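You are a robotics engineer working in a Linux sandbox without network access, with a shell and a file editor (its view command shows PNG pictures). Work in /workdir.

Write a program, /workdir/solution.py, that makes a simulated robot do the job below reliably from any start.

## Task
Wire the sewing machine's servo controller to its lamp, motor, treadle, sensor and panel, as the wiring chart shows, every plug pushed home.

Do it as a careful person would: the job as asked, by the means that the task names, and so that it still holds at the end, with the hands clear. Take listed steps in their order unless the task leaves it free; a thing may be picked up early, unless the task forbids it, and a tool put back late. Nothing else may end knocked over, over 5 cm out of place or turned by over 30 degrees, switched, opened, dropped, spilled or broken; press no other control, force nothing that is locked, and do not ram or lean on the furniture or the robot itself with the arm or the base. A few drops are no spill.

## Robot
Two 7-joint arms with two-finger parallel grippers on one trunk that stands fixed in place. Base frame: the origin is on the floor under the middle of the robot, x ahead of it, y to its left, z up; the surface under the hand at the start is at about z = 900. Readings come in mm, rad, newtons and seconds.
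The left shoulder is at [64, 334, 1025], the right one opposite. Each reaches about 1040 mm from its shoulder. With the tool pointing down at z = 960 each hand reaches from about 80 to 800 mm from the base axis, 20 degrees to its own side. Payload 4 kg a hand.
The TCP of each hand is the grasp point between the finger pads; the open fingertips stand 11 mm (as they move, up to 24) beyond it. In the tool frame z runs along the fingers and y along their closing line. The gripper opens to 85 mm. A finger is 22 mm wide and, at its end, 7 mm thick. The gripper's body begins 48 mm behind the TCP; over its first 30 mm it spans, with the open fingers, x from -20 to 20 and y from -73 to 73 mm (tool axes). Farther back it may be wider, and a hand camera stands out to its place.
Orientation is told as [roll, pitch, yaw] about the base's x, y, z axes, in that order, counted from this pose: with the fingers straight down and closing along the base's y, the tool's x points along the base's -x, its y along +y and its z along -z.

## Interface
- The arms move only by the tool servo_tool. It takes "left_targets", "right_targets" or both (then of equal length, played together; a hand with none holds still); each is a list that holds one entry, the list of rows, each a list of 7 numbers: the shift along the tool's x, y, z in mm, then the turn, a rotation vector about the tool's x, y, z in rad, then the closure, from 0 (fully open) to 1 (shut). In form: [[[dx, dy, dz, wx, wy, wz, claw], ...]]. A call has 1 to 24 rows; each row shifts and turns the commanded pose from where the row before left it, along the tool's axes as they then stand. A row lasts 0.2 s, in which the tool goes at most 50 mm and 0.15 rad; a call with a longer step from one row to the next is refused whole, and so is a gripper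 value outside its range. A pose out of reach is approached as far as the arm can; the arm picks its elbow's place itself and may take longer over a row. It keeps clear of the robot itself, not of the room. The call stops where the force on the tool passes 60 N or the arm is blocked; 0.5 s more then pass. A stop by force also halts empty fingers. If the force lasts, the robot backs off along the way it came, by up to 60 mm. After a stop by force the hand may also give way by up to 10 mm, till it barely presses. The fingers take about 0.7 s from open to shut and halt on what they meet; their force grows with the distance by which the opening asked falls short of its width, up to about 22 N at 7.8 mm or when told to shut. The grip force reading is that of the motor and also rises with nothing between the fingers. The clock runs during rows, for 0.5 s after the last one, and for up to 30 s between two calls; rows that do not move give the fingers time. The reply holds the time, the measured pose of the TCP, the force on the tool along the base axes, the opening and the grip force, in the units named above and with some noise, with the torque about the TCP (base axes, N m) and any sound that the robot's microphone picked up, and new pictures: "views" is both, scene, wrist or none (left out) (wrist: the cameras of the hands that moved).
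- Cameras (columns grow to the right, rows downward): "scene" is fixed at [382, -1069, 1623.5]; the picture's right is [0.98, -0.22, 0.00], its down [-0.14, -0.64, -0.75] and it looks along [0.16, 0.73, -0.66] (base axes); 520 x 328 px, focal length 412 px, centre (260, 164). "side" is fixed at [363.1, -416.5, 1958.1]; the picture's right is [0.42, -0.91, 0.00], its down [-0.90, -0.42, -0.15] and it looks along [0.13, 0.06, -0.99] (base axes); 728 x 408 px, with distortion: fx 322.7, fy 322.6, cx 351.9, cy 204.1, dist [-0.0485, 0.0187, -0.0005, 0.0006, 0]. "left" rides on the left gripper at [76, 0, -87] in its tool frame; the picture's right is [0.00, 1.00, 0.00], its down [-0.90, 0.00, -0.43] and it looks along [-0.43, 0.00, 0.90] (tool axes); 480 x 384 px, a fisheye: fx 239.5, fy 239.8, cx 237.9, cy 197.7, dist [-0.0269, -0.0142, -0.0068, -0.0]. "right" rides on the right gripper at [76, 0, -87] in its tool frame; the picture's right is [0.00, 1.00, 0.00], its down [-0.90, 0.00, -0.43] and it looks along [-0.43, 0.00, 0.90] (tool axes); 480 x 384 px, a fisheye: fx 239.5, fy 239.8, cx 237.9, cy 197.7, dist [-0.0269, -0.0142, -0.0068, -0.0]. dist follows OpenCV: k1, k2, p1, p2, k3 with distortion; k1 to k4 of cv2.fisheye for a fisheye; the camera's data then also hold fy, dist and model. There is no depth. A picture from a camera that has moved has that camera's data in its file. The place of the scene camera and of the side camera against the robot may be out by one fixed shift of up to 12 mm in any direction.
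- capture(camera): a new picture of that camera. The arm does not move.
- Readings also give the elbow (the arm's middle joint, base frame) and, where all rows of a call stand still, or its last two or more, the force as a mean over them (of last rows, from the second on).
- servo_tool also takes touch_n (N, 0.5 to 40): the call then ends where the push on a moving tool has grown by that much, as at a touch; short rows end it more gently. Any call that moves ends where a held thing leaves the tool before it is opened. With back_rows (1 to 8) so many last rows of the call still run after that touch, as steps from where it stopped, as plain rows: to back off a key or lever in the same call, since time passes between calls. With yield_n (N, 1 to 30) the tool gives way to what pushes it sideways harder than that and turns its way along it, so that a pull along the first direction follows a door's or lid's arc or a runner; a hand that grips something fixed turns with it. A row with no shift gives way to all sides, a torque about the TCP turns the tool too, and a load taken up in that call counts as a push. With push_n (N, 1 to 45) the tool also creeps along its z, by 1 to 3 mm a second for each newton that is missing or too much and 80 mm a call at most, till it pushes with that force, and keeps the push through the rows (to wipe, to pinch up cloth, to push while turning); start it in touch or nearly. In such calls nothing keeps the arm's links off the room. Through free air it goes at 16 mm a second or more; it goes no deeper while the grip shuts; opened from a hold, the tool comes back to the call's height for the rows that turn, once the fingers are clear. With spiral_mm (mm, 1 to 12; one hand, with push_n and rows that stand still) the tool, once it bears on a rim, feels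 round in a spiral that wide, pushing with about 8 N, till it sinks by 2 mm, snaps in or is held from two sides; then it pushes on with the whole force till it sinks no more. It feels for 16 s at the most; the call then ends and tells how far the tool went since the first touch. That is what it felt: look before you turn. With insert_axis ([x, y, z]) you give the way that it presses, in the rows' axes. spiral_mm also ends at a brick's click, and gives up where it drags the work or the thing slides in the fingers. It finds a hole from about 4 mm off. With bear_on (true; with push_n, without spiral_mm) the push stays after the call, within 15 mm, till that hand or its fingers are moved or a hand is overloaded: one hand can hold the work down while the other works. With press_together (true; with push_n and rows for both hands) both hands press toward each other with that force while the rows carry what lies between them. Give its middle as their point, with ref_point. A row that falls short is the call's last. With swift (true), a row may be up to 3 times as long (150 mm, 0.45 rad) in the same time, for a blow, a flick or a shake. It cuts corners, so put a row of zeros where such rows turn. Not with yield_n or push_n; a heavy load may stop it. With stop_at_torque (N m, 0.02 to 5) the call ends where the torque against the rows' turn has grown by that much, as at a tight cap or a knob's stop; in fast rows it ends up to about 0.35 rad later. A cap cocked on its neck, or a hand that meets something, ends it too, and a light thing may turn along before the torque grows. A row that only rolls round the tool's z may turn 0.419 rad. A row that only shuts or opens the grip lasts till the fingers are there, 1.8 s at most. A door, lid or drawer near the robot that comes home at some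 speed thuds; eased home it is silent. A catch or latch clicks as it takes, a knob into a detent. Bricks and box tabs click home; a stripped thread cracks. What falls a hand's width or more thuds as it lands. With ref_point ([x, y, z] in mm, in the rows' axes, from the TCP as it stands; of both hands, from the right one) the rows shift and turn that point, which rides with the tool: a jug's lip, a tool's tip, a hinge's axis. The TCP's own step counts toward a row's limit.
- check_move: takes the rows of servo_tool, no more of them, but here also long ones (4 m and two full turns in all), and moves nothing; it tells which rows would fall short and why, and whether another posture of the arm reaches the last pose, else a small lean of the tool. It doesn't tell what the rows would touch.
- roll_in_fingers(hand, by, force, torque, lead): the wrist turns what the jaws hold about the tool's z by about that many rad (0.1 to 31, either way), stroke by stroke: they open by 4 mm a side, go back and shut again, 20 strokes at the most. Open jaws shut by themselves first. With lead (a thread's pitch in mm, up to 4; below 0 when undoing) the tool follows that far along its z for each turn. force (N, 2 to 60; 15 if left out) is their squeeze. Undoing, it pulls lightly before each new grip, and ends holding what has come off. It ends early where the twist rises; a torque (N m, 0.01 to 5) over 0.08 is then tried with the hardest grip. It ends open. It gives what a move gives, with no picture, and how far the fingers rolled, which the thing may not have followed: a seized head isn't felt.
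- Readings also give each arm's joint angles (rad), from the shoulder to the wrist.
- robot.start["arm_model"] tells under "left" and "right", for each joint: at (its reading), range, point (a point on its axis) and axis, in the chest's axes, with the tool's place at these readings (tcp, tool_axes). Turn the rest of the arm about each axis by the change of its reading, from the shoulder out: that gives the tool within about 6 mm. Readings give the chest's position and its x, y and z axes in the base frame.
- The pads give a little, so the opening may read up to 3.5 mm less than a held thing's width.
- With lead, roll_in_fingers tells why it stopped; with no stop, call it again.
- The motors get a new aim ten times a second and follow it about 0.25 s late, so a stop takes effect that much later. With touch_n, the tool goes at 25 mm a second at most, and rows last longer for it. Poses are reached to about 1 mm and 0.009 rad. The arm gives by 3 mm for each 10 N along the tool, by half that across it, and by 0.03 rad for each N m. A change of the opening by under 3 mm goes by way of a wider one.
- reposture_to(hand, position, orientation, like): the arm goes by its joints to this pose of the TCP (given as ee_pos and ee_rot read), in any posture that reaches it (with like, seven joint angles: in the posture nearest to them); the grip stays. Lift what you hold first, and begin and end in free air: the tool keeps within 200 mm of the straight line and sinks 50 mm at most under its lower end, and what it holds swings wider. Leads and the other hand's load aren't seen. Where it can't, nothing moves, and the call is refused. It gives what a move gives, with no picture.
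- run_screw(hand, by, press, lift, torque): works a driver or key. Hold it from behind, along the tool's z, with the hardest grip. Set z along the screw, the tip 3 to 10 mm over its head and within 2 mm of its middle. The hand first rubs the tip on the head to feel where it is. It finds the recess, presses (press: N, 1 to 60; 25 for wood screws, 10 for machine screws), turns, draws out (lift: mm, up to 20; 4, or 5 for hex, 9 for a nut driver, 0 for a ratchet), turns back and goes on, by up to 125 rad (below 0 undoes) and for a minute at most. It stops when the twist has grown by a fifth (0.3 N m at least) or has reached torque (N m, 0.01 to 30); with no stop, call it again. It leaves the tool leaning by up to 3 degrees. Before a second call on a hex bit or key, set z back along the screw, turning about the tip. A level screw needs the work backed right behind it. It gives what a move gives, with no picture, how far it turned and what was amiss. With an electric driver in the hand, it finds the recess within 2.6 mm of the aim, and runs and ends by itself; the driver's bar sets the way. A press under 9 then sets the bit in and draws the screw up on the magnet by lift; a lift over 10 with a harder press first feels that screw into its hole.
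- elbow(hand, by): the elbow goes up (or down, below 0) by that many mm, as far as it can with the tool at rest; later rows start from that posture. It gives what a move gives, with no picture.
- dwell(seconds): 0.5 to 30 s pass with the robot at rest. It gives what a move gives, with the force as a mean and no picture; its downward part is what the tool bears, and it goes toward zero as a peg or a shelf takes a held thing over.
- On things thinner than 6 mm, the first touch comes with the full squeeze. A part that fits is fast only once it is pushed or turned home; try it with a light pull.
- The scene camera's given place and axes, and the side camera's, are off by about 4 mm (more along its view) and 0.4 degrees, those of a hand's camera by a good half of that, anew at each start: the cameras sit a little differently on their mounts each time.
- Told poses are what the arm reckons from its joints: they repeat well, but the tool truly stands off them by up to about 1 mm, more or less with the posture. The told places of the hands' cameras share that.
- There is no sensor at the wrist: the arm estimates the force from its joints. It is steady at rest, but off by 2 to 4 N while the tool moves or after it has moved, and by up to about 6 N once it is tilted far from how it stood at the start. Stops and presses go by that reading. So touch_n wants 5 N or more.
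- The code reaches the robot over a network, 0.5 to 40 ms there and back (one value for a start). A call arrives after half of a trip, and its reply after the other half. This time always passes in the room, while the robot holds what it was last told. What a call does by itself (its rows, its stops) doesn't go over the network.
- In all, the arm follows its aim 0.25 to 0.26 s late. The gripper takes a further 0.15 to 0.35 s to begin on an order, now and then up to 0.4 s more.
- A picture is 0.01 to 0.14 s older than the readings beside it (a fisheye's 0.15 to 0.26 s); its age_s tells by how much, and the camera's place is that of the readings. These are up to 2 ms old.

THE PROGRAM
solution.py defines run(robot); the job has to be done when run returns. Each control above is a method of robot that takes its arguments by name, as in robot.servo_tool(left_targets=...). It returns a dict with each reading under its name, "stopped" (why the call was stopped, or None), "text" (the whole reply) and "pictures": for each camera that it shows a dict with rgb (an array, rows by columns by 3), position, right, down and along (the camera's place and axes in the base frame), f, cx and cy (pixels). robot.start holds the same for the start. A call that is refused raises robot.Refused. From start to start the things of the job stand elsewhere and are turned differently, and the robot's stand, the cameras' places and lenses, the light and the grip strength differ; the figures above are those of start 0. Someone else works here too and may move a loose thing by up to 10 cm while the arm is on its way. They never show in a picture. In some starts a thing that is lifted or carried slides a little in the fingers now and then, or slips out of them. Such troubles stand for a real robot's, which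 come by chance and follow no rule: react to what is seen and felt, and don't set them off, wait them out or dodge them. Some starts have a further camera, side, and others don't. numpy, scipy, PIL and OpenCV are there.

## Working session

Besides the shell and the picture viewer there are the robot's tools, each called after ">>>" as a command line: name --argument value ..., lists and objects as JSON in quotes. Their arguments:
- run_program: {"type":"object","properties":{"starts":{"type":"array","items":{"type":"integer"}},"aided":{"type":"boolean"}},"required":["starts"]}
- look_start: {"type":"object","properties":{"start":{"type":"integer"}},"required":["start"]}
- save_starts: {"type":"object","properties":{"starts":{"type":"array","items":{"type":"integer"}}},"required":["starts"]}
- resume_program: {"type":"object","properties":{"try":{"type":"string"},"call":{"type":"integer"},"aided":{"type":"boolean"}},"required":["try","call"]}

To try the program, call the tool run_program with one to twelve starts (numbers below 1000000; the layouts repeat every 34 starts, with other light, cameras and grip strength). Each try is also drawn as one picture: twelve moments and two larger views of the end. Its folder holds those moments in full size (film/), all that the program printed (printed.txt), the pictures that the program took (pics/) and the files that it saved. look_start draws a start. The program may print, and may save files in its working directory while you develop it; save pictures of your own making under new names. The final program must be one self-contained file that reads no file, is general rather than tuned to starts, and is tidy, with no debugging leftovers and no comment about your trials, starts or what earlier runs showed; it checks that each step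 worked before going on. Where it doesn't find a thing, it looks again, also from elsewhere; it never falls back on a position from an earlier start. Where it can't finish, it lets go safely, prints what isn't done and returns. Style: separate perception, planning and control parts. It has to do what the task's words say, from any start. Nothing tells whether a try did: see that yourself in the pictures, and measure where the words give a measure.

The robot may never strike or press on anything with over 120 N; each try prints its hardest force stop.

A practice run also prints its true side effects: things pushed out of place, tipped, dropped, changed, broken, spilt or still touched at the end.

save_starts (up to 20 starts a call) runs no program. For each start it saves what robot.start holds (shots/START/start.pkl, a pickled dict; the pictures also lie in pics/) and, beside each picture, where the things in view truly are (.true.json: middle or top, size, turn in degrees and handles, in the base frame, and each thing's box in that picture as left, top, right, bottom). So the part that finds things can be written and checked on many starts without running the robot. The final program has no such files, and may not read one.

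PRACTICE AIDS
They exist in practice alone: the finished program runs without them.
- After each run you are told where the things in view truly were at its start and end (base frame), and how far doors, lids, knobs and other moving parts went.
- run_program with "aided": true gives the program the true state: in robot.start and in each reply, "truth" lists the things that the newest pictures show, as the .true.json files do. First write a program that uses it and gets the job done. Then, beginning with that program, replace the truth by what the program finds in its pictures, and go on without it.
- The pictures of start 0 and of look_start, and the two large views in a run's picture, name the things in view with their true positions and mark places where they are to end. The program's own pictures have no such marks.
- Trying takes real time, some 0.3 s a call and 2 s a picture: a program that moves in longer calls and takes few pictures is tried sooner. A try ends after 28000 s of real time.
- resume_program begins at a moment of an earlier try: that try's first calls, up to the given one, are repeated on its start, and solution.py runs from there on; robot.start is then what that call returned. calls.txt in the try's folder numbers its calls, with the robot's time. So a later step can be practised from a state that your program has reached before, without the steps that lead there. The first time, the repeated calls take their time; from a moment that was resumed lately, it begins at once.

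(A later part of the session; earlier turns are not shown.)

>>> run_program --starts '[122,124,127,128,129,130,131,132,133,134,135]'

```text
start 122: the program ran to its end; ended at 523 s after 428 calls; force stops 0; side effects: none; picture: runs/022_start122/film.png
truly, at the start (base frame, mm): yellow lead middle [358.0, -114.0, 903.0]; yellow plug middle [480.0, -89.0, 908.0], turned -93.0 degrees; yellow plug middle [477.0, -149.0, 908.0], turned -93.0 degrees; red lead middle [344.0, -18.0, 903.0]; red plug middle [433.0, 68.0, 908.0], turned -60.0 degrees; red plug middle [463.0, 16.0, 908.0], turned -60.0 degrees; green lead middle [274.0, -348.0, 903.0]; green plug middle [403.0, -338.0, 908.0], turned -94.0 degrees; green plug middle [388.0, -395.0, 908.0], turned -99.0 degrees; orange lead middle [270.0, -454.0, 903.0]; orange plug middle [394.0, -461.0, 908.0], turned -108.0 degrees; orange plug middle [382.0, -517.0, 908.0], turned -113.0 degrees; blue lead middle [350.0, -295.0, 903.0]; blue plug middle [459.0, -254.0, 908.0], turned -72.0 degrees; blue plug middle [478.0, -311.0, 908.0], turned -72.0 degrees
truly, at the end (base frame, mm): yellow lead middle [422.0, -85.0, 926.0]; yellow plug middle [528.0, 33.0, 948.0], turned -90.0 degrees; yellow plug middle [528.0, -177.0, 948.0], turned -91.0 degrees; red lead middle [417.0, -131.0, 927.0]; red plug middle [527.0, -77.0, 949.0], turned -91.0 degrees; red plug middle [527.0, -223.0, 948.0], turned -91.0 degrees; green lead middle [416.0, -354.0, 924.0]; green plug middle [529.0, -268.0, 948.0], turned -89.0 degrees; green plug middle [529.0, -442.0, 948.0], turned -90.0 degrees; orange lead middle [423.0, -430.0, 926.0]; orange plug middle [530.0, -313.0, 948.0], turned -90.0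 degrees; orange plug middle [530.0, -523.0, 948.0], turned -90.0 degrees; blue lead middle [429.0, -467.0, 930.0]; blue plug middle [527.0, -358.0, 948.0], turned -90.0 degrees; blue plug middle [527.0, -607.0, 948.0], turned -92.0 degrees
All plugs are home.

start 124: the program ran to its end; ended at 582 s after 466 calls; force stops 0; side effects: none; picture: runs/022_start124/film.png
truly, at the start (base frame, mm): yellow lead middle [423.0, -99.0, 903.0]; yellow plug middle [544.0, -130.0, 908.0], turned -118.0 degrees; yellow plug middle [516.0, -183.0, 908.0], turned -118.0 degrees; red lead middle [481.0, 4.0, 903.0]; red plug middle [604.0, -11.0, 908.0], turned -111.0 degrees; red plug middle [583.0, -67.0, 908.0], turned -111.0 degrees; green lead middle [408.0, -386.0, 903.0]; green plug middle [535.0, -387.0, 908.0], turned -104.0 degrees; green plug middle [520.0, -445.0, 908.0], turned -104.0 degrees; orange lead middle [425.0, -582.0, 903.0]; orange plug middle [548.0, -549.0, 908.0], turned -89.0 degrees; orange plug middle [549.0, -609.0, 908.0], turned -89.0 degrees; blue lead middle [465.0, -226.0, 903.0]; blue plug middle [589.0, -224.0, 908.0], turned -103.0 degrees; blue plug middle [576.0, -282.0, 908.0], turned -103.0 degrees
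truly, at the end (base frame, mm): yellow lead middle [520.0, -74.0, 927.0]; yellow plug middle [628.0, 32.0, 948.0], turned -90.0 degrees; yellow plug middle [628.0, -178.0, 948.0], turned -90.0 degrees; red lead middle [513.0, -149.0, 925.0]; red plug middle [627.0, -77.0, 948.0], turned -90.0 degrees; red plug middle [627.0, -222.0, 949.0], turned -92.0 degrees; green lead middle [517.0, -351.0, 922.0]; green plug middle [629.0, -268.0, 948.0], turned -90.0 degrees; green plug middle [629.0, -442.0, 948.0], turned -91.0 degrees; orange lead middle [520.0, -419.0, 924.0]; orange plug middle [630.0, -313.0, 948.0], turned -89.0 degrees; orange plug middle [630.0, -523.0, 948.0], turned -90.0 degrees; blue lead middle [529.0, -487.0, 926.0]; blue plug middle [627.0, -358.0, 949.0], turned -90.0 degrees; blue plug middle [627.0, -607.0, 948.0], turned -91.0 degrees
All plugs are home.

start 127: the program ran to its end; ended at 526 s after 426 calls; force stops 0; side effects: none; picture: runs/022_start127/film.png
truly, at the start (base frame, mm): yellow lead middle [454.0, -134.0, 903.0]; yellow plug middle [569.0, -86.0, 908.0], turned -81.0 degrees; yellow plug middle [578.0, -145.0, 908.0], turned -81.0 degrees; red lead middle [465.0, -4.0, 903.0]; red plug middle [584.0, 33.0, 908.0], turned -87.0 degrees; red plug middle [588.0, -27.0, 908.0], turned -87.0 degrees; green lead middle [432.0, -459.0, 903.0]; green plug middle [540.0, -392.0, 908.0], turned -72.0 degrees; green plug middle [558.0, -449.0, 908.0], turned -72.0 degrees; orange lead middle [438.0, -521.0, 905.0]; orange plug middle [564.0, -541.0, 908.0], turned -113.0 degrees; orange plug middle [540.0, -596.0, 908.0], turned -113.0 degrees; blue lead middle [410.0, -303.0, 903.0]; blue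 plug middle [529.0, -268.0, 908.0], turned -87.0 degrees; blue plug middle [532.0, -328.0, 908.0], turned -87.0 degrees; cone of thread middle [100.0, -620.0, 908.0], turned -90.0 degrees
truly, at the end (base frame, mm): yellow lead middle [520.0, -74.0, 926.0]; yellow plug middle [628.0, 32.0, 948.0], turned -90.0 degrees; yellow plug middle [627.0, -178.0, 948.0], turned -90.0 degrees; red lead middle [513.0, -148.0, 924.0]; red plug middle [627.0, -77.0, 948.0], turned -90.0 degrees; red plug middle [627.0, -222.0, 948.0], turned -90.0 degrees; green lead middle [516.0, -354.0, 924.0]; green plug middle [629.0, -268.0, 948.0], turned -89.0 degrees; green plug middle [629.0, -443.0, 948.0], turned -90.0 degrees; orange lead middle [520.0, -421.0, 925.0]; orange plug middle [630.0, -313.0, 948.0], turned -89.0 degrees; orange plug middle [630.0, -523.0, 948.0], turned -90.0 degrees; blue lead middle [528.0, -478.0, 928.0]; blue plug middle [627.0, -358.0, 949.0], turned -90.0 degrees; blue plug middle [627.0, -608.0, 948.0], turned -91.0 degrees
All plugs are home.

start 128: the program ran to its end; ended at 542 s after 441 calls; force stops 0; side effects: none; picture: runs/022_start128/film.png
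truly, at the start (base frame, mm): yellow lead middle [398.0, -223.0, 903.0]; yellow plug middle [489.0, -138.0, 908.0], turned -61.0 degrees; yellow plug middle [518.0, -190.0, 908.0], turned -61.0 degrees; red lead middle [421.0, 100.0, 903.0]; red plug middle [543.0, 76.0, 908.0], turned -115.0 degrees; red plug middle [518.0, 21.0, 908.0], turned -115.0 degrees; green lead middle [369.0, -445.0, 903.0]; green plug middle [484.0, -393.0, 908.0], turned -80.0 degrees; green plug middle [495.0, -452.0, 908.0], turned -80.0 degrees; orange lead middle [334.0, -561.0, 903.0]; orange plug middle [457.0, -529.0, 908.0], turned -89.0 degrees; orange plug middle [458.0, -589.0, 908.0], turned -89.0 degrees; blue lead middle [336.0, -338.0, 903.0]; blue plug middle [445.0, -278.0, 908.0], turned -75.0 degrees; blue plug middle [460.0, -336.0, 908.0], turned -75.0 degrees; cone of thread middle [50.0, -620.0, 908.0], turned -90.0 degrees
truly, at the end (base frame, mm): yellow lead middle [470.0, -74.0, 928.0]; yellow plug middle [577.0, 32.0, 949.0], turned -90.0 degrees; yellow plug middle [578.0, -178.0, 948.0], turned -90.0 degrees; red lead middle [463.0, -149.0, 925.0]; red plug middle [577.0, -78.0, 949.0], turned -90.0 degrees; red plug middle [577.0, -222.0, 948.0], turned -92.0 degrees; green lead middle [496.0, -408.0, 931.0]; green plug middle [579.0, -268.0, 948.0], turned -90.0 degrees; green plug middle [579.0, -443.0, 948.0], turned -89.0 degrees; orange lead middle [476.0, -428.0, 922.0]; orange plug middle [580.0, -313.0, 948.0], turned -89.0 degrees; orange plug middle [580.0, -523.0, 948.0], turned -90.0 degrees; blue lead middle [480.0, -466.0, 926.0]; blue plug middle [577.0, -358.0, 949.0], turned -89.0 degrees; blue plug middle [577.0, -607.0, 948.0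], turned -91.0 degrees
All plugs are home.

start 129: the program ran to its end; ended at 520 s after 413 calls; force stops 0; side effects: none; picture: runs/022_start129/film.png
truly, at the start (base frame, mm): yellow lead middle [382.0, -162.0, 903.0]; yellow plug middle [503.0, -132.0, 908.0], turned -90.0 degrees; yellow plug middle [503.0, -192.0, 908.0], turned -90.0 degrees; red lead middle [444.0, -49.0, 903.0]; red plug middle [530.0, 41.0, 908.0], turned -58.0 degrees; red plug middle [562.0, -10.0, 908.0], turned -58.0 degrees; green lead middle [373.0, -339.0, 903.0]; green plug middle [500.0, -347.0, 908.0], turned -109.0 degrees; green plug middle [480.0, -404.0, 908.0], turned -110.0 degrees; orange lead middle [378.0, -485.0, 903.0]; orange plug middle [503.0, -503.0, 908.0], turned -112.0 degrees; orange plug middle [481.0, -559.0, 908.0], turned -112.0 degrees; blue lead middle [395.0, -252.0, 903.0]; blue plug middle [516.0, -228.0, 908.0], turned -91.0 degrees; blue plug middle [516.0, -288.0, 908.0], turned -91.0 degrees
truly, at the end (base frame, mm): yellow lead middle [520.0, -74.0, 928.0]; yellow plug middle [628.0, 33.0, 948.0], turned -91.0 degrees; yellow plug middle [627.0, -178.0, 948.0], turned -90.0 degrees; red lead middle [513.0, -149.0, 925.0]; red plug middle [627.0, -78.0, 949.0], turned -90.0 degrees; red plug middle [627.0, -222.0, 948.0], turned -91.0 degrees; green lead middle [516.0, -357.0, 924.0]; green plug middle [629.0, -268.0, 948.0], turned -89.0 degrees; green plug middle [629.0, -443.0, 948.0], turned -90.0 degrees; orange lead middle [520.0, -417.0, 925.0]; orange plug middle [630.0, -313.0, 948.0], turned -90.0 degrees; orange plug middle [630.0, -523.0, 948.0], turned -90.0 degrees; blue lead middle [526.0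, -482.0, 928.0]; blue plug middle [627.0, -358.0, 949.0], turned -90.0 degrees; blue plug middle [627.0, -607.0, 948.0], turned -91.0 degrees
All plugs are home.

start 130: the program ran to its end; ended at 561 s after 460 calls; force stops 0; side effects: none; picture: runs/022_start130/film.png
truly, at the start (base frame, mm): yellow lead middle [357.0, -203.0, 903.0]; yellow plug middle [440.0, -111.0, 908.0], turned -63.0 degrees; yellow plug middle [475.0, -161.0, 908.0], turned -55.0 degrees; red lead middle [332.0, -23.0, 903.0]; red plug middle [448.0, 23.0, 908.0], turned -82.0 degrees; red plug middle [456.0, -36.0, 908.0], turned -82.0 degrees; green lead middle [322.0, -435.0, 903.0]; green plug middle [427.0, -364.0, 908.0], turned -70.0 degrees; green plug middle [448.0, -421.0, 908.0], turned -70.0 degrees; orange lead middle [252.0, -485.0, 904.0]; orange plug middle [377.0, -468.0, 908.0], turned -96.0 degrees; orange plug middle [371.0, -528.0, 908.0], turned -96.0 degrees; blue lead middle [317.0, -215.0, 905.0]; blue plug middle [441.0, -228.0, 908.0], turned -109.0 degrees; blue plug middle [421.0, -284.0, 908.0], turned -110.0 degrees
truly, at the end (base frame, mm): yellow lead middle [420.0, -74.0, 927.0]; yellow plug middle [528.0, 32.0, 948.0], turned -90.0 degrees; yellow plug middle [527.0, -178.0, 948.0], turned -90.0 degrees; red lead middle [413.0, -150.0, 925.0]; red plug middle [527.0, -77.0, 948.0], turned -90.0 degrees; red plug middle [527.0, -223.0, 948.0], turned -91.0 degrees; green lead middle [416.0, -357.0, 925.0]; green plug middle [529.0, -268.0, 948.0], turned -89.0 degrees; green plug middle [529.0, -443.0, 948.0], turned -90.0 degrees; orange lead middle [420.0, -417.0, 925.0]; orange plug middle [530.0, -313.0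, 948.0], turned -90.0 degrees; orange plug middle [530.0, -523.0, 948.0], turned -90.0 degrees; blue lead middle [426.0, -482.0, 927.0]; blue plug middle [527.0, -358.0, 948.0], turned -90.0 degrees; blue plug middle [527.0, -608.0, 948.0], turned -91.0 degrees
All plugs are home.

start 131: the program ran to its end; ended at 621 s after 514 calls; force stops 0; side effects: none; picture: runs/022_start131/film.png
truly, at the start (base frame, mm): yellow lead middle [379.0, -142.0, 903.0]; yellow plug middle [492.0, -89.0, 908.0], turned -79.0 degrees; yellow plug middle [503.0, -148.0, 908.0], turned -79.0 degrees; red lead middle [400.0, -5.0, 903.0]; red plug middle [518.0, 33.0, 908.0], turned -86.0 degrees; red plug middle [523.0, -26.0, 908.0], turned -86.0 degrees; green lead middle [398.0, -342.0, 904.0]; green plug middle [522.0, -342.0, 908.0], turned -101.0 degrees; green plug middle [513.0, -401.0, 908.0], turned -105.0 degrees; orange lead middle [327.0, -600.0, 903.0]; orange plug middle [419.0, -513.0, 908.0], turned -60.0 degrees; orange plug middle [449.0, -565.0, 908.0], turned -60.0 degrees; blue lead middle [339.0, -269.0, 904.0]; blue plug middle [460.0, -221.0, 908.0], turned -84.0 degrees; blue plug middle [458.0, -282.0, 908.0], turned -80.0 degrees; cone of thread middle [90.0, -700.0, 908.0], turned -90.0 degrees
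truly, at the end (base frame, mm): yellow lead middle [470.0, -74.0, 927.0]; yellow plug middle [578.0, 32.0, 949.0], turned -90.0 degrees; yellow plug middle [577.0, -177.0, 948.0], turned -90.0 degrees; red lead middle [463.0, -149.0, 925.0]; red plug middle [577.0, -77.0, 948.0], turned -90.0 degrees; red plug middle [578.0, -222.0, 948.0], turned -90.0 degrees; green lead middle [466.0, -353.0, 926.0]; green plug middle [579.0, -268.0, 948.0], turned -90.0 degrees; green plug middle [579.0, -443.0, 948.0], turned -90.0 degrees; orange lead middle [470.0, -418.0, 925.0]; orange plug middle [580.0, -313.0, 948.0], turned -90.0 degrees; orange plug middle [580.0, -522.0, 948.0], turned -90.0 degrees; blue lead middle [476.0, -482.0, 927.0]; blue plug middle [577.0, -358.0, 948.0], turned -89.0 degrees; blue plug middle [577.0, -607.0, 948.0], turned -92.0 degrees
All plugs are home.

start 132: the program ran to its end; ended at 525 s after 429 calls; force stops 0; side effects: none; picture: runs/022_start132/film.png
truly, at the start (base frame, mm): yellow lead middle [330.0, -180.0, 903.0]; yellow plug middle [433.0, -110.0, 908.0], turned -70.0 degrees; yellow plug middle [454.0, -166.0, 908.0], turned -70.0 degrees; red lead middle [420.0, -45.0, 903.0]; red plug middle [507.0, 44.0, 908.0], turned -58.0 degrees; red plug middle [538.0, -7.0, 908.0], turned -58.0 degrees; green lead middle [387.0, -480.0, 903.0]; green plug middle [470.0, -386.0, 908.0], turned -55.0 degrees; green plug middle [506.0, -434.0, 908.0], turned -56.0 degrees; orange lead middle [357.0, -532.0, 904.0]; orange plug middle [477.0, -490.0, 908.0], turned -85.0 degrees; orange plug middle [483.0, -551.0, 908.0], turned -81.0 degrees; blue lead middle [406.0, -277.0, 903.0]; blue plug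 middle [531.0, -267.0, 908.0], turned -100.0 degrees; blue plug middle [521.0, -327.0, 908.0], turned -100.0 degrees
truly, at the end (base frame, mm): yellow lead middle [470.0, -73.0, 925.0]; yellow plug middle [578.0, 32.0, 948.0], turned -90.0 degrees; yellow plug middle [578.0, -178.0, 948.0], turned -90.0 degrees; red lead middle [463.0, -149.0, 925.0]; red plug middle [577.0, -78.0, 948.0], turned -89.0 degrees; red plug middle [577.0, -222.0, 948.0], turned -91.0 degrees; green lead middle [466.0, -355.0, 924.0]; green plug middle [579.0, -268.0, 948.0], turned -90.0 degrees; green plug middle [579.0, -443.0, 948.0], turned -89.0 degrees; orange lead middle [475.0, -435.0, 926.0]; orange plug middle [580.0, -313.0, 948.0], turned -90.0 degrees; orange plug middle [580.0, -523.0, 948.0], turned -90.0 degrees; blue lead middle [476.0, -473.0, 928.0]; blue plug middle [577.0, -358.0, 948.0], turned -90.0 degrees; blue plug middle [577.0, -606.0, 948.0], turned -93.0 degrees
All plugs are home.

start 133: the program ran to its end; ended at 531 s after 427 calls; force stops 0; side effects: none; picture: runs/022_start133/film.png
truly, at the start (base frame, mm): yellow lead middle [438.0, -119.0, 903.0]; yellow plug middle [563.0, -120.0, 908.0], turned -104.0 degrees; yellow plug middle [548.0, -178.0, 908.0], turned -104.0 degrees; red lead middle [410.0, -1.0, 903.0]; red plug middle [515.0, 66.0, 908.0], turned -71.0 degrees; red plug middle [534.0, 9.0, 908.0], turned -71.0 degrees; green lead middle [431.0, -371.0, 903.0]; green plug middle [555.0, -347.0, 908.0], turned -93.0 degrees; green plug middle [552.0, -407.0, 908.0], turned -93.0 degrees; orange lead middle [389.0, -522.0, 903.0]; orange plug middle [513.0, -496.0, 908.0], turned -92.0 degrees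; orange plug middle [511.0, -556.0, 908.0], turned -92.0 degrees; blue lead middle [423.0, -269.0, 903.0]; blue plug middle [543.0, -233.0, 908.0], turned -87.0 degrees; blue plug middle [545.0, -293.0, 908.0], turned -87.0 degrees; cone of thread middle [100.0, -620.0, 908.0], turned -90.0 degrees
truly, at the end (base frame, mm): yellow lead middle [520.0, -75.0, 925.0]; yellow plug middle [627.0, 32.0, 948.0], turned -88.0 degrees; yellow plug middle [628.0, -177.0, 948.0], turned -90.0 degrees; red lead middle [513.0, -150.0, 926.0]; red plug middle [627.0, -77.0, 949.0], turned -90.0 degrees; red plug middle [627.0, -223.0, 948.0], turned -90.0 degrees; green lead middle [516.0, -352.0, 924.0]; green plug middle [629.0, -267.0, 948.0], turned -90.0 degrees; green plug middle [629.0, -443.0, 948.0], turned -91.0 degrees; orange lead middle [520.0, -418.0, 925.0]; orange plug middle [630.0, -313.0, 948.0], turned -90.0 degrees; orange plug middle [630.0, -523.0, 948.0], turned -90.0 degrees; blue lead middle [527.0, -479.0, 927.0]; blue plug middle [627.0, -358.0, 948.0], turned -90.0 degrees; blue plug middle [627.0, -607.0, 948.0], turned -91.0 degrees
All plugs are home.

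start 134: the program ran to its end; ended at 589 s after 462 calls; force stops 0; side effects: none; picture: runs/022_start134/film.png
truly, at the start (base frame, mm): yellow lead middle [375.0, -124.0, 903.0]; yellow plug middle [500.0, -117.0, 908.0], turned -101.0 degrees; yellow plug middle [489.0, -176.0, 908.0], turned -101.0 degrees; red lead middle [472.0, 11.0, 903.0]; red plug middle [576.0, 80.0, 908.0], turned -71.0 degrees; red plug middle [596.0, 23.0, 908.0], turned -71.0 degrees; green lead middle [419.0, -400.0, 903.0]; green plug middle [542.0, -372.0, 908.0], turned -91.0 degrees; green plug middle [541.0, -432.0, 908.0], turned -91.0 degrees; orange lead middle [344.0, -546.0, 903.0]; orange plug middle [442.0, -465.0, 908.0], turned -64.0 degrees; orange plug middle [468.0, -519.0, 908.0], turned -64.0 degrees; blue lead middle [469.0, -216.0, 903.0]; blue plug middle [595.0, -207.0, 908.0], turned -102.0 degrees; blue plug middle [582.0, -265.0, 908.0], turned -102.0 degrees; cone of thread middle [100.0, -620.0, 908.0], turned -90.0 degrees
truly, at the end (base frame, mm): yellow lead middle [520.0, -73.0, 925.0]; yellow plug middle [628.0, 32.0, 948.0], turned -90.0 degrees; yellow plug middle [627.0, -178.0, 948.0], turned -90.0 degrees; red lead middle [513.0, -150.0, 924.0]; red plug middle [628.0, -77.0, 948.0], turned -90.0 degrees; red plug middle [627.0, -223.0, 948.0], turned -90.0 degrees; green lead middle [515.0, -361.0, 924.0]; green plug middle [629.0, -268.0, 948.0], turned -88.0 degrees; green plug middle [629.0, -443.0, 948.0], turned -90.0 degrees; orange lead middle [520.0, -417.0, 927.0]; orange plug middle [630.0, -313.0, 948.0], turned -90.0 degrees; orange plug middle [630.0, -523.0, 948.0], turned -90.0 degrees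; blue lead middle [527.0, -484.0, 925.0]; blue plug middle [627.0, -358.0, 948.0], turned -90.0 degrees; blue plug middle [627.0, -608.0, 948.0], turned -91.0 degrees
All plugs are home.

start 135: the program ran to its end; ended at 681 s after 551 calls; force stops 0; side effects: none; picture: runs/022_start135/film.png
truly, at the start (base frame, mm): yellow lead middle [395.0, -196.0, 903.0]; yellow plug middle [500.0, -129.0, 908.0], turned -72.0 degrees; yellow plug middle [519.0, -186.0, 908.0], turned -72.0 degrees; red lead middle [470.0, 41.0, 903.0]; red plug middle [595.0, 46.0, 908.0], turned -102.0 degrees; red plug middle [582.0, -13.0, 908.0], turned -102.0 degrees; green lead middle [440.0, -406.0, 905.0]; green plug middle [565.0, -392.0, 908.0], turned -94.0 degrees; green plug middle [558.0, -450.0, 908.0], turned -96.0 degrees; orange lead middle [346.0, -438.0, 903.0]; orange plug middle [468.0, -400.0, 908.0], turned -87.0 degrees; orange plug middle [470.0, -459.0, 908.0], turned -86.0 degrees; blue lead middle [418.0, -325.0, 905.0]; blue plug middle [525.0, -251.0, 908.0], turned -69.0 degrees; blue plug middle [534.0, -307.0, 908.0], turned -67.0 degrees
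truly, at the end (base frame, mm): yellow lead middle [520.0, -74.0, 927.0]; yellow plug middle [628.0, 32.0, 948.0], turned -90.0 degrees; yellow plug middle [627.0, -178.0, 948.0], turned -90.0 degrees; red lead middle [513.0, -149.0, 925.0]; red plug middle [627.0, -78.0, 949.0], turned -90.0 degrees; red plug middle [627.0, -222.0, 948.0], turned -91.0 degrees; green lead middle [515.0, -356.0, 925.0]; green plug middle [629.0, -268.0, 948.0], turned -89.0 degrees; green plug middle [629.0, -442.0, 948.0], turned -91.0 degrees; orange lead middle [520.0, -418.0, 925.0]; orange plug middle [629.0, -313.0, 948.0], turned -90.0 degrees; orange plug middle [630.0, -523.0, 948.0], turned -90.0 degrees; blue lead middle [526.0, -485.0, 926.0]; blue plug middle [627.0, -358.0, 948.0], turned -89.0 degrees; blue plug middle [627.0, -607.0, 948.0], turned -92.0 degrees
All plugs are home.
```

View /workdir/runs/022_start135/film.png

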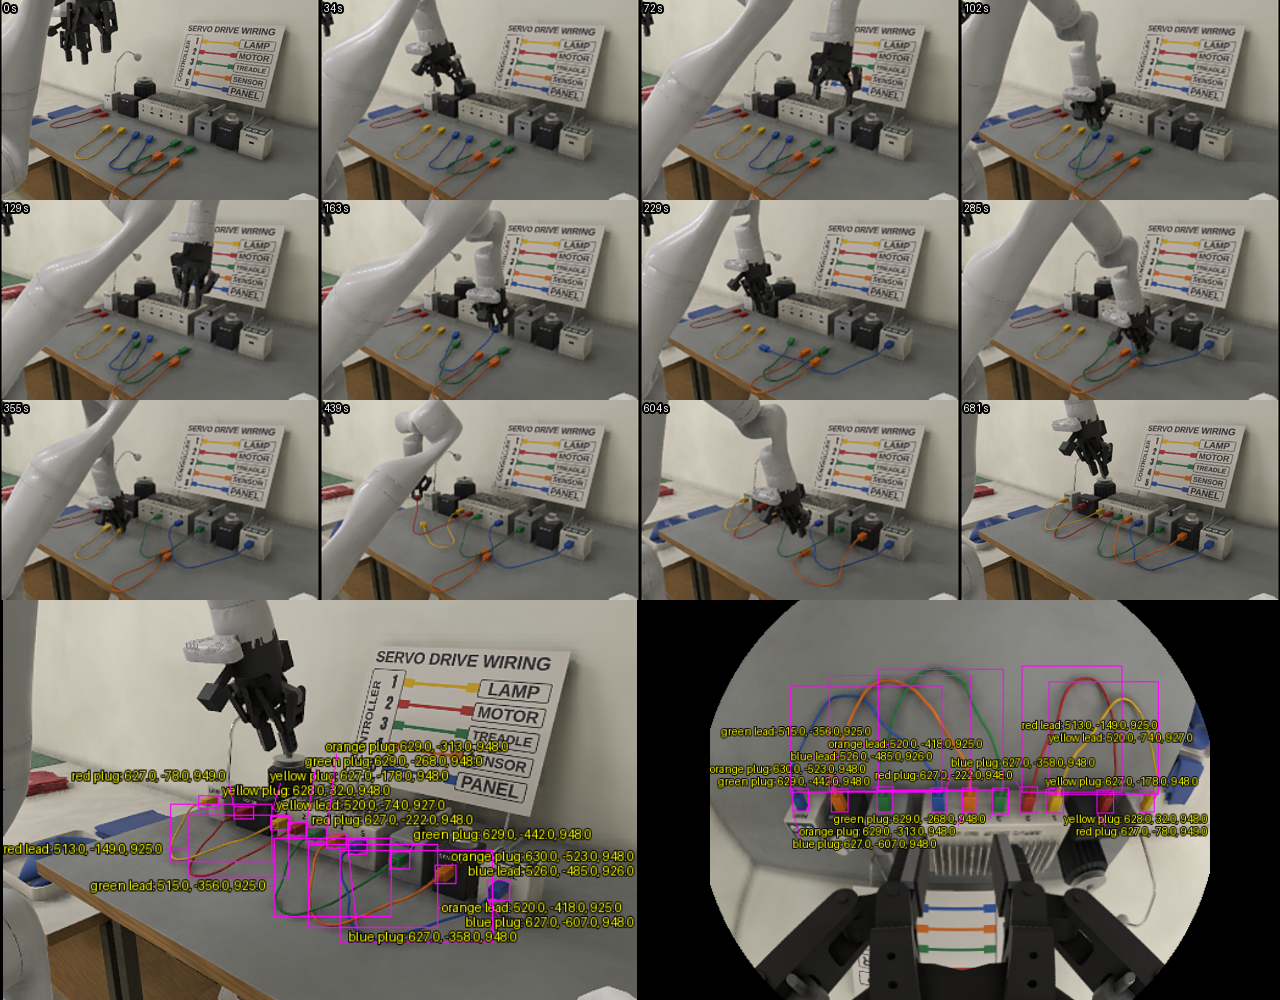

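View /workdir/runs/021_start107/film.png

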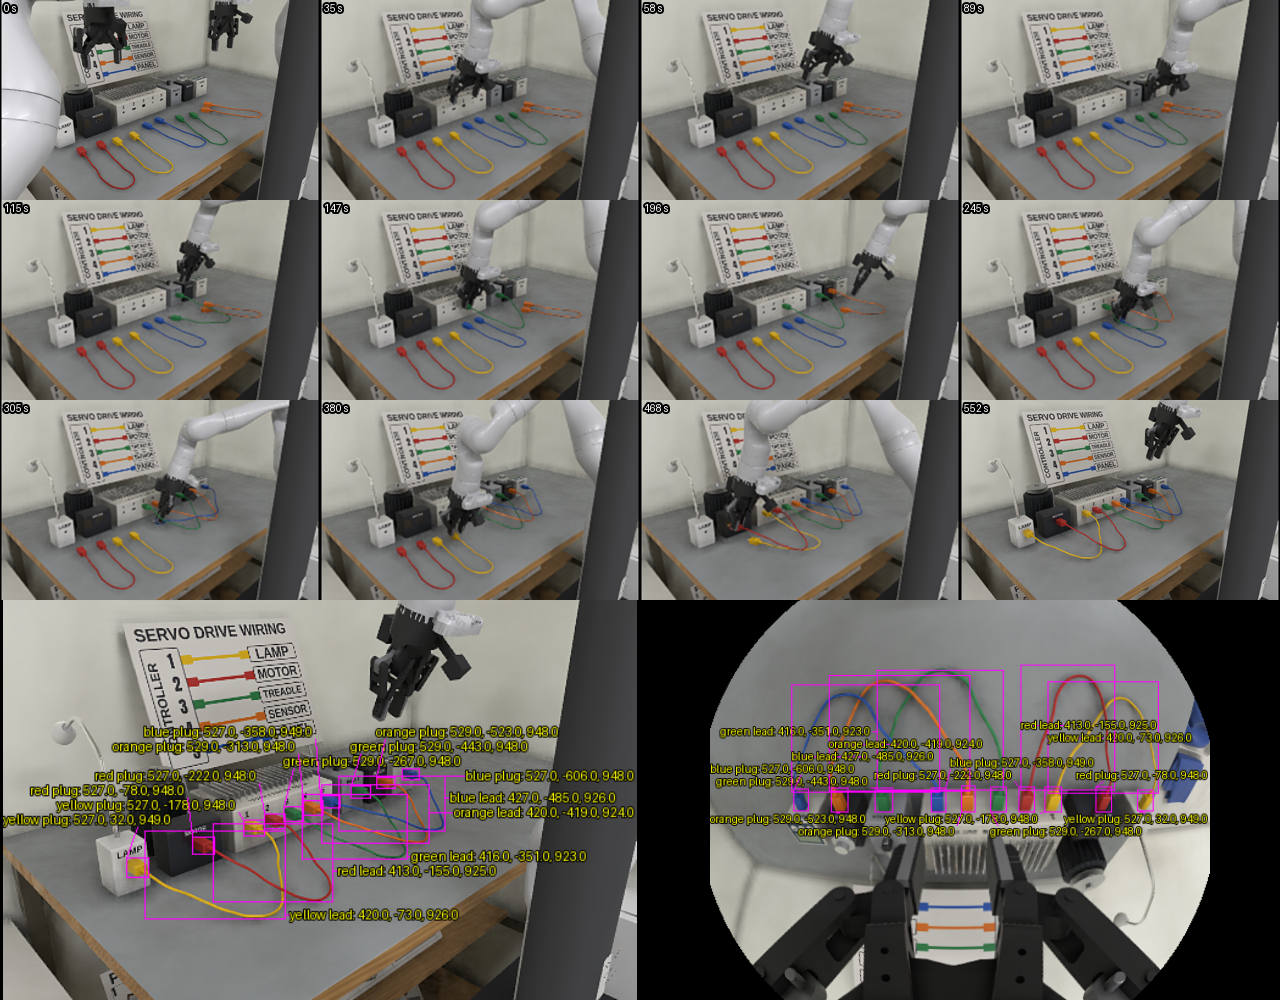

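```bash
cd /workdir && md5sum solution.py runs/022_start135/solution.py runs/021_start107/solution.py runs/020_start102/solution.py && cat runs/02[012]_start*/printed.txt | sort | uniq -c && head -5 runs/022_start135/calls.txt | cut -c1-300 && grep -ciE "open\(|pickle|truth|import os" solution.py; grep -nE "open\(|pickle|truth|import os" solution.py | head
```

```text
a792d3eeedf5f4ccac8951815abd3ffd  solution.py
a792d3eeedf5f4ccac8951815abd3ffd  runs/022_start135/solution.py
a792d3eeedf5f4ccac8951815abd3ffd  runs/021_start107/solution.py
a792d3eeedf5f4ccac8951815abd3ffd  runs/020_start102/solution.py
     34 All plugs are home.
1 2.5 s servo_tool
2 3.3 s servo_tool
3 17.7 s reposture_to
4 18.6 s servo_tool
5 18.6 s capture
0
```

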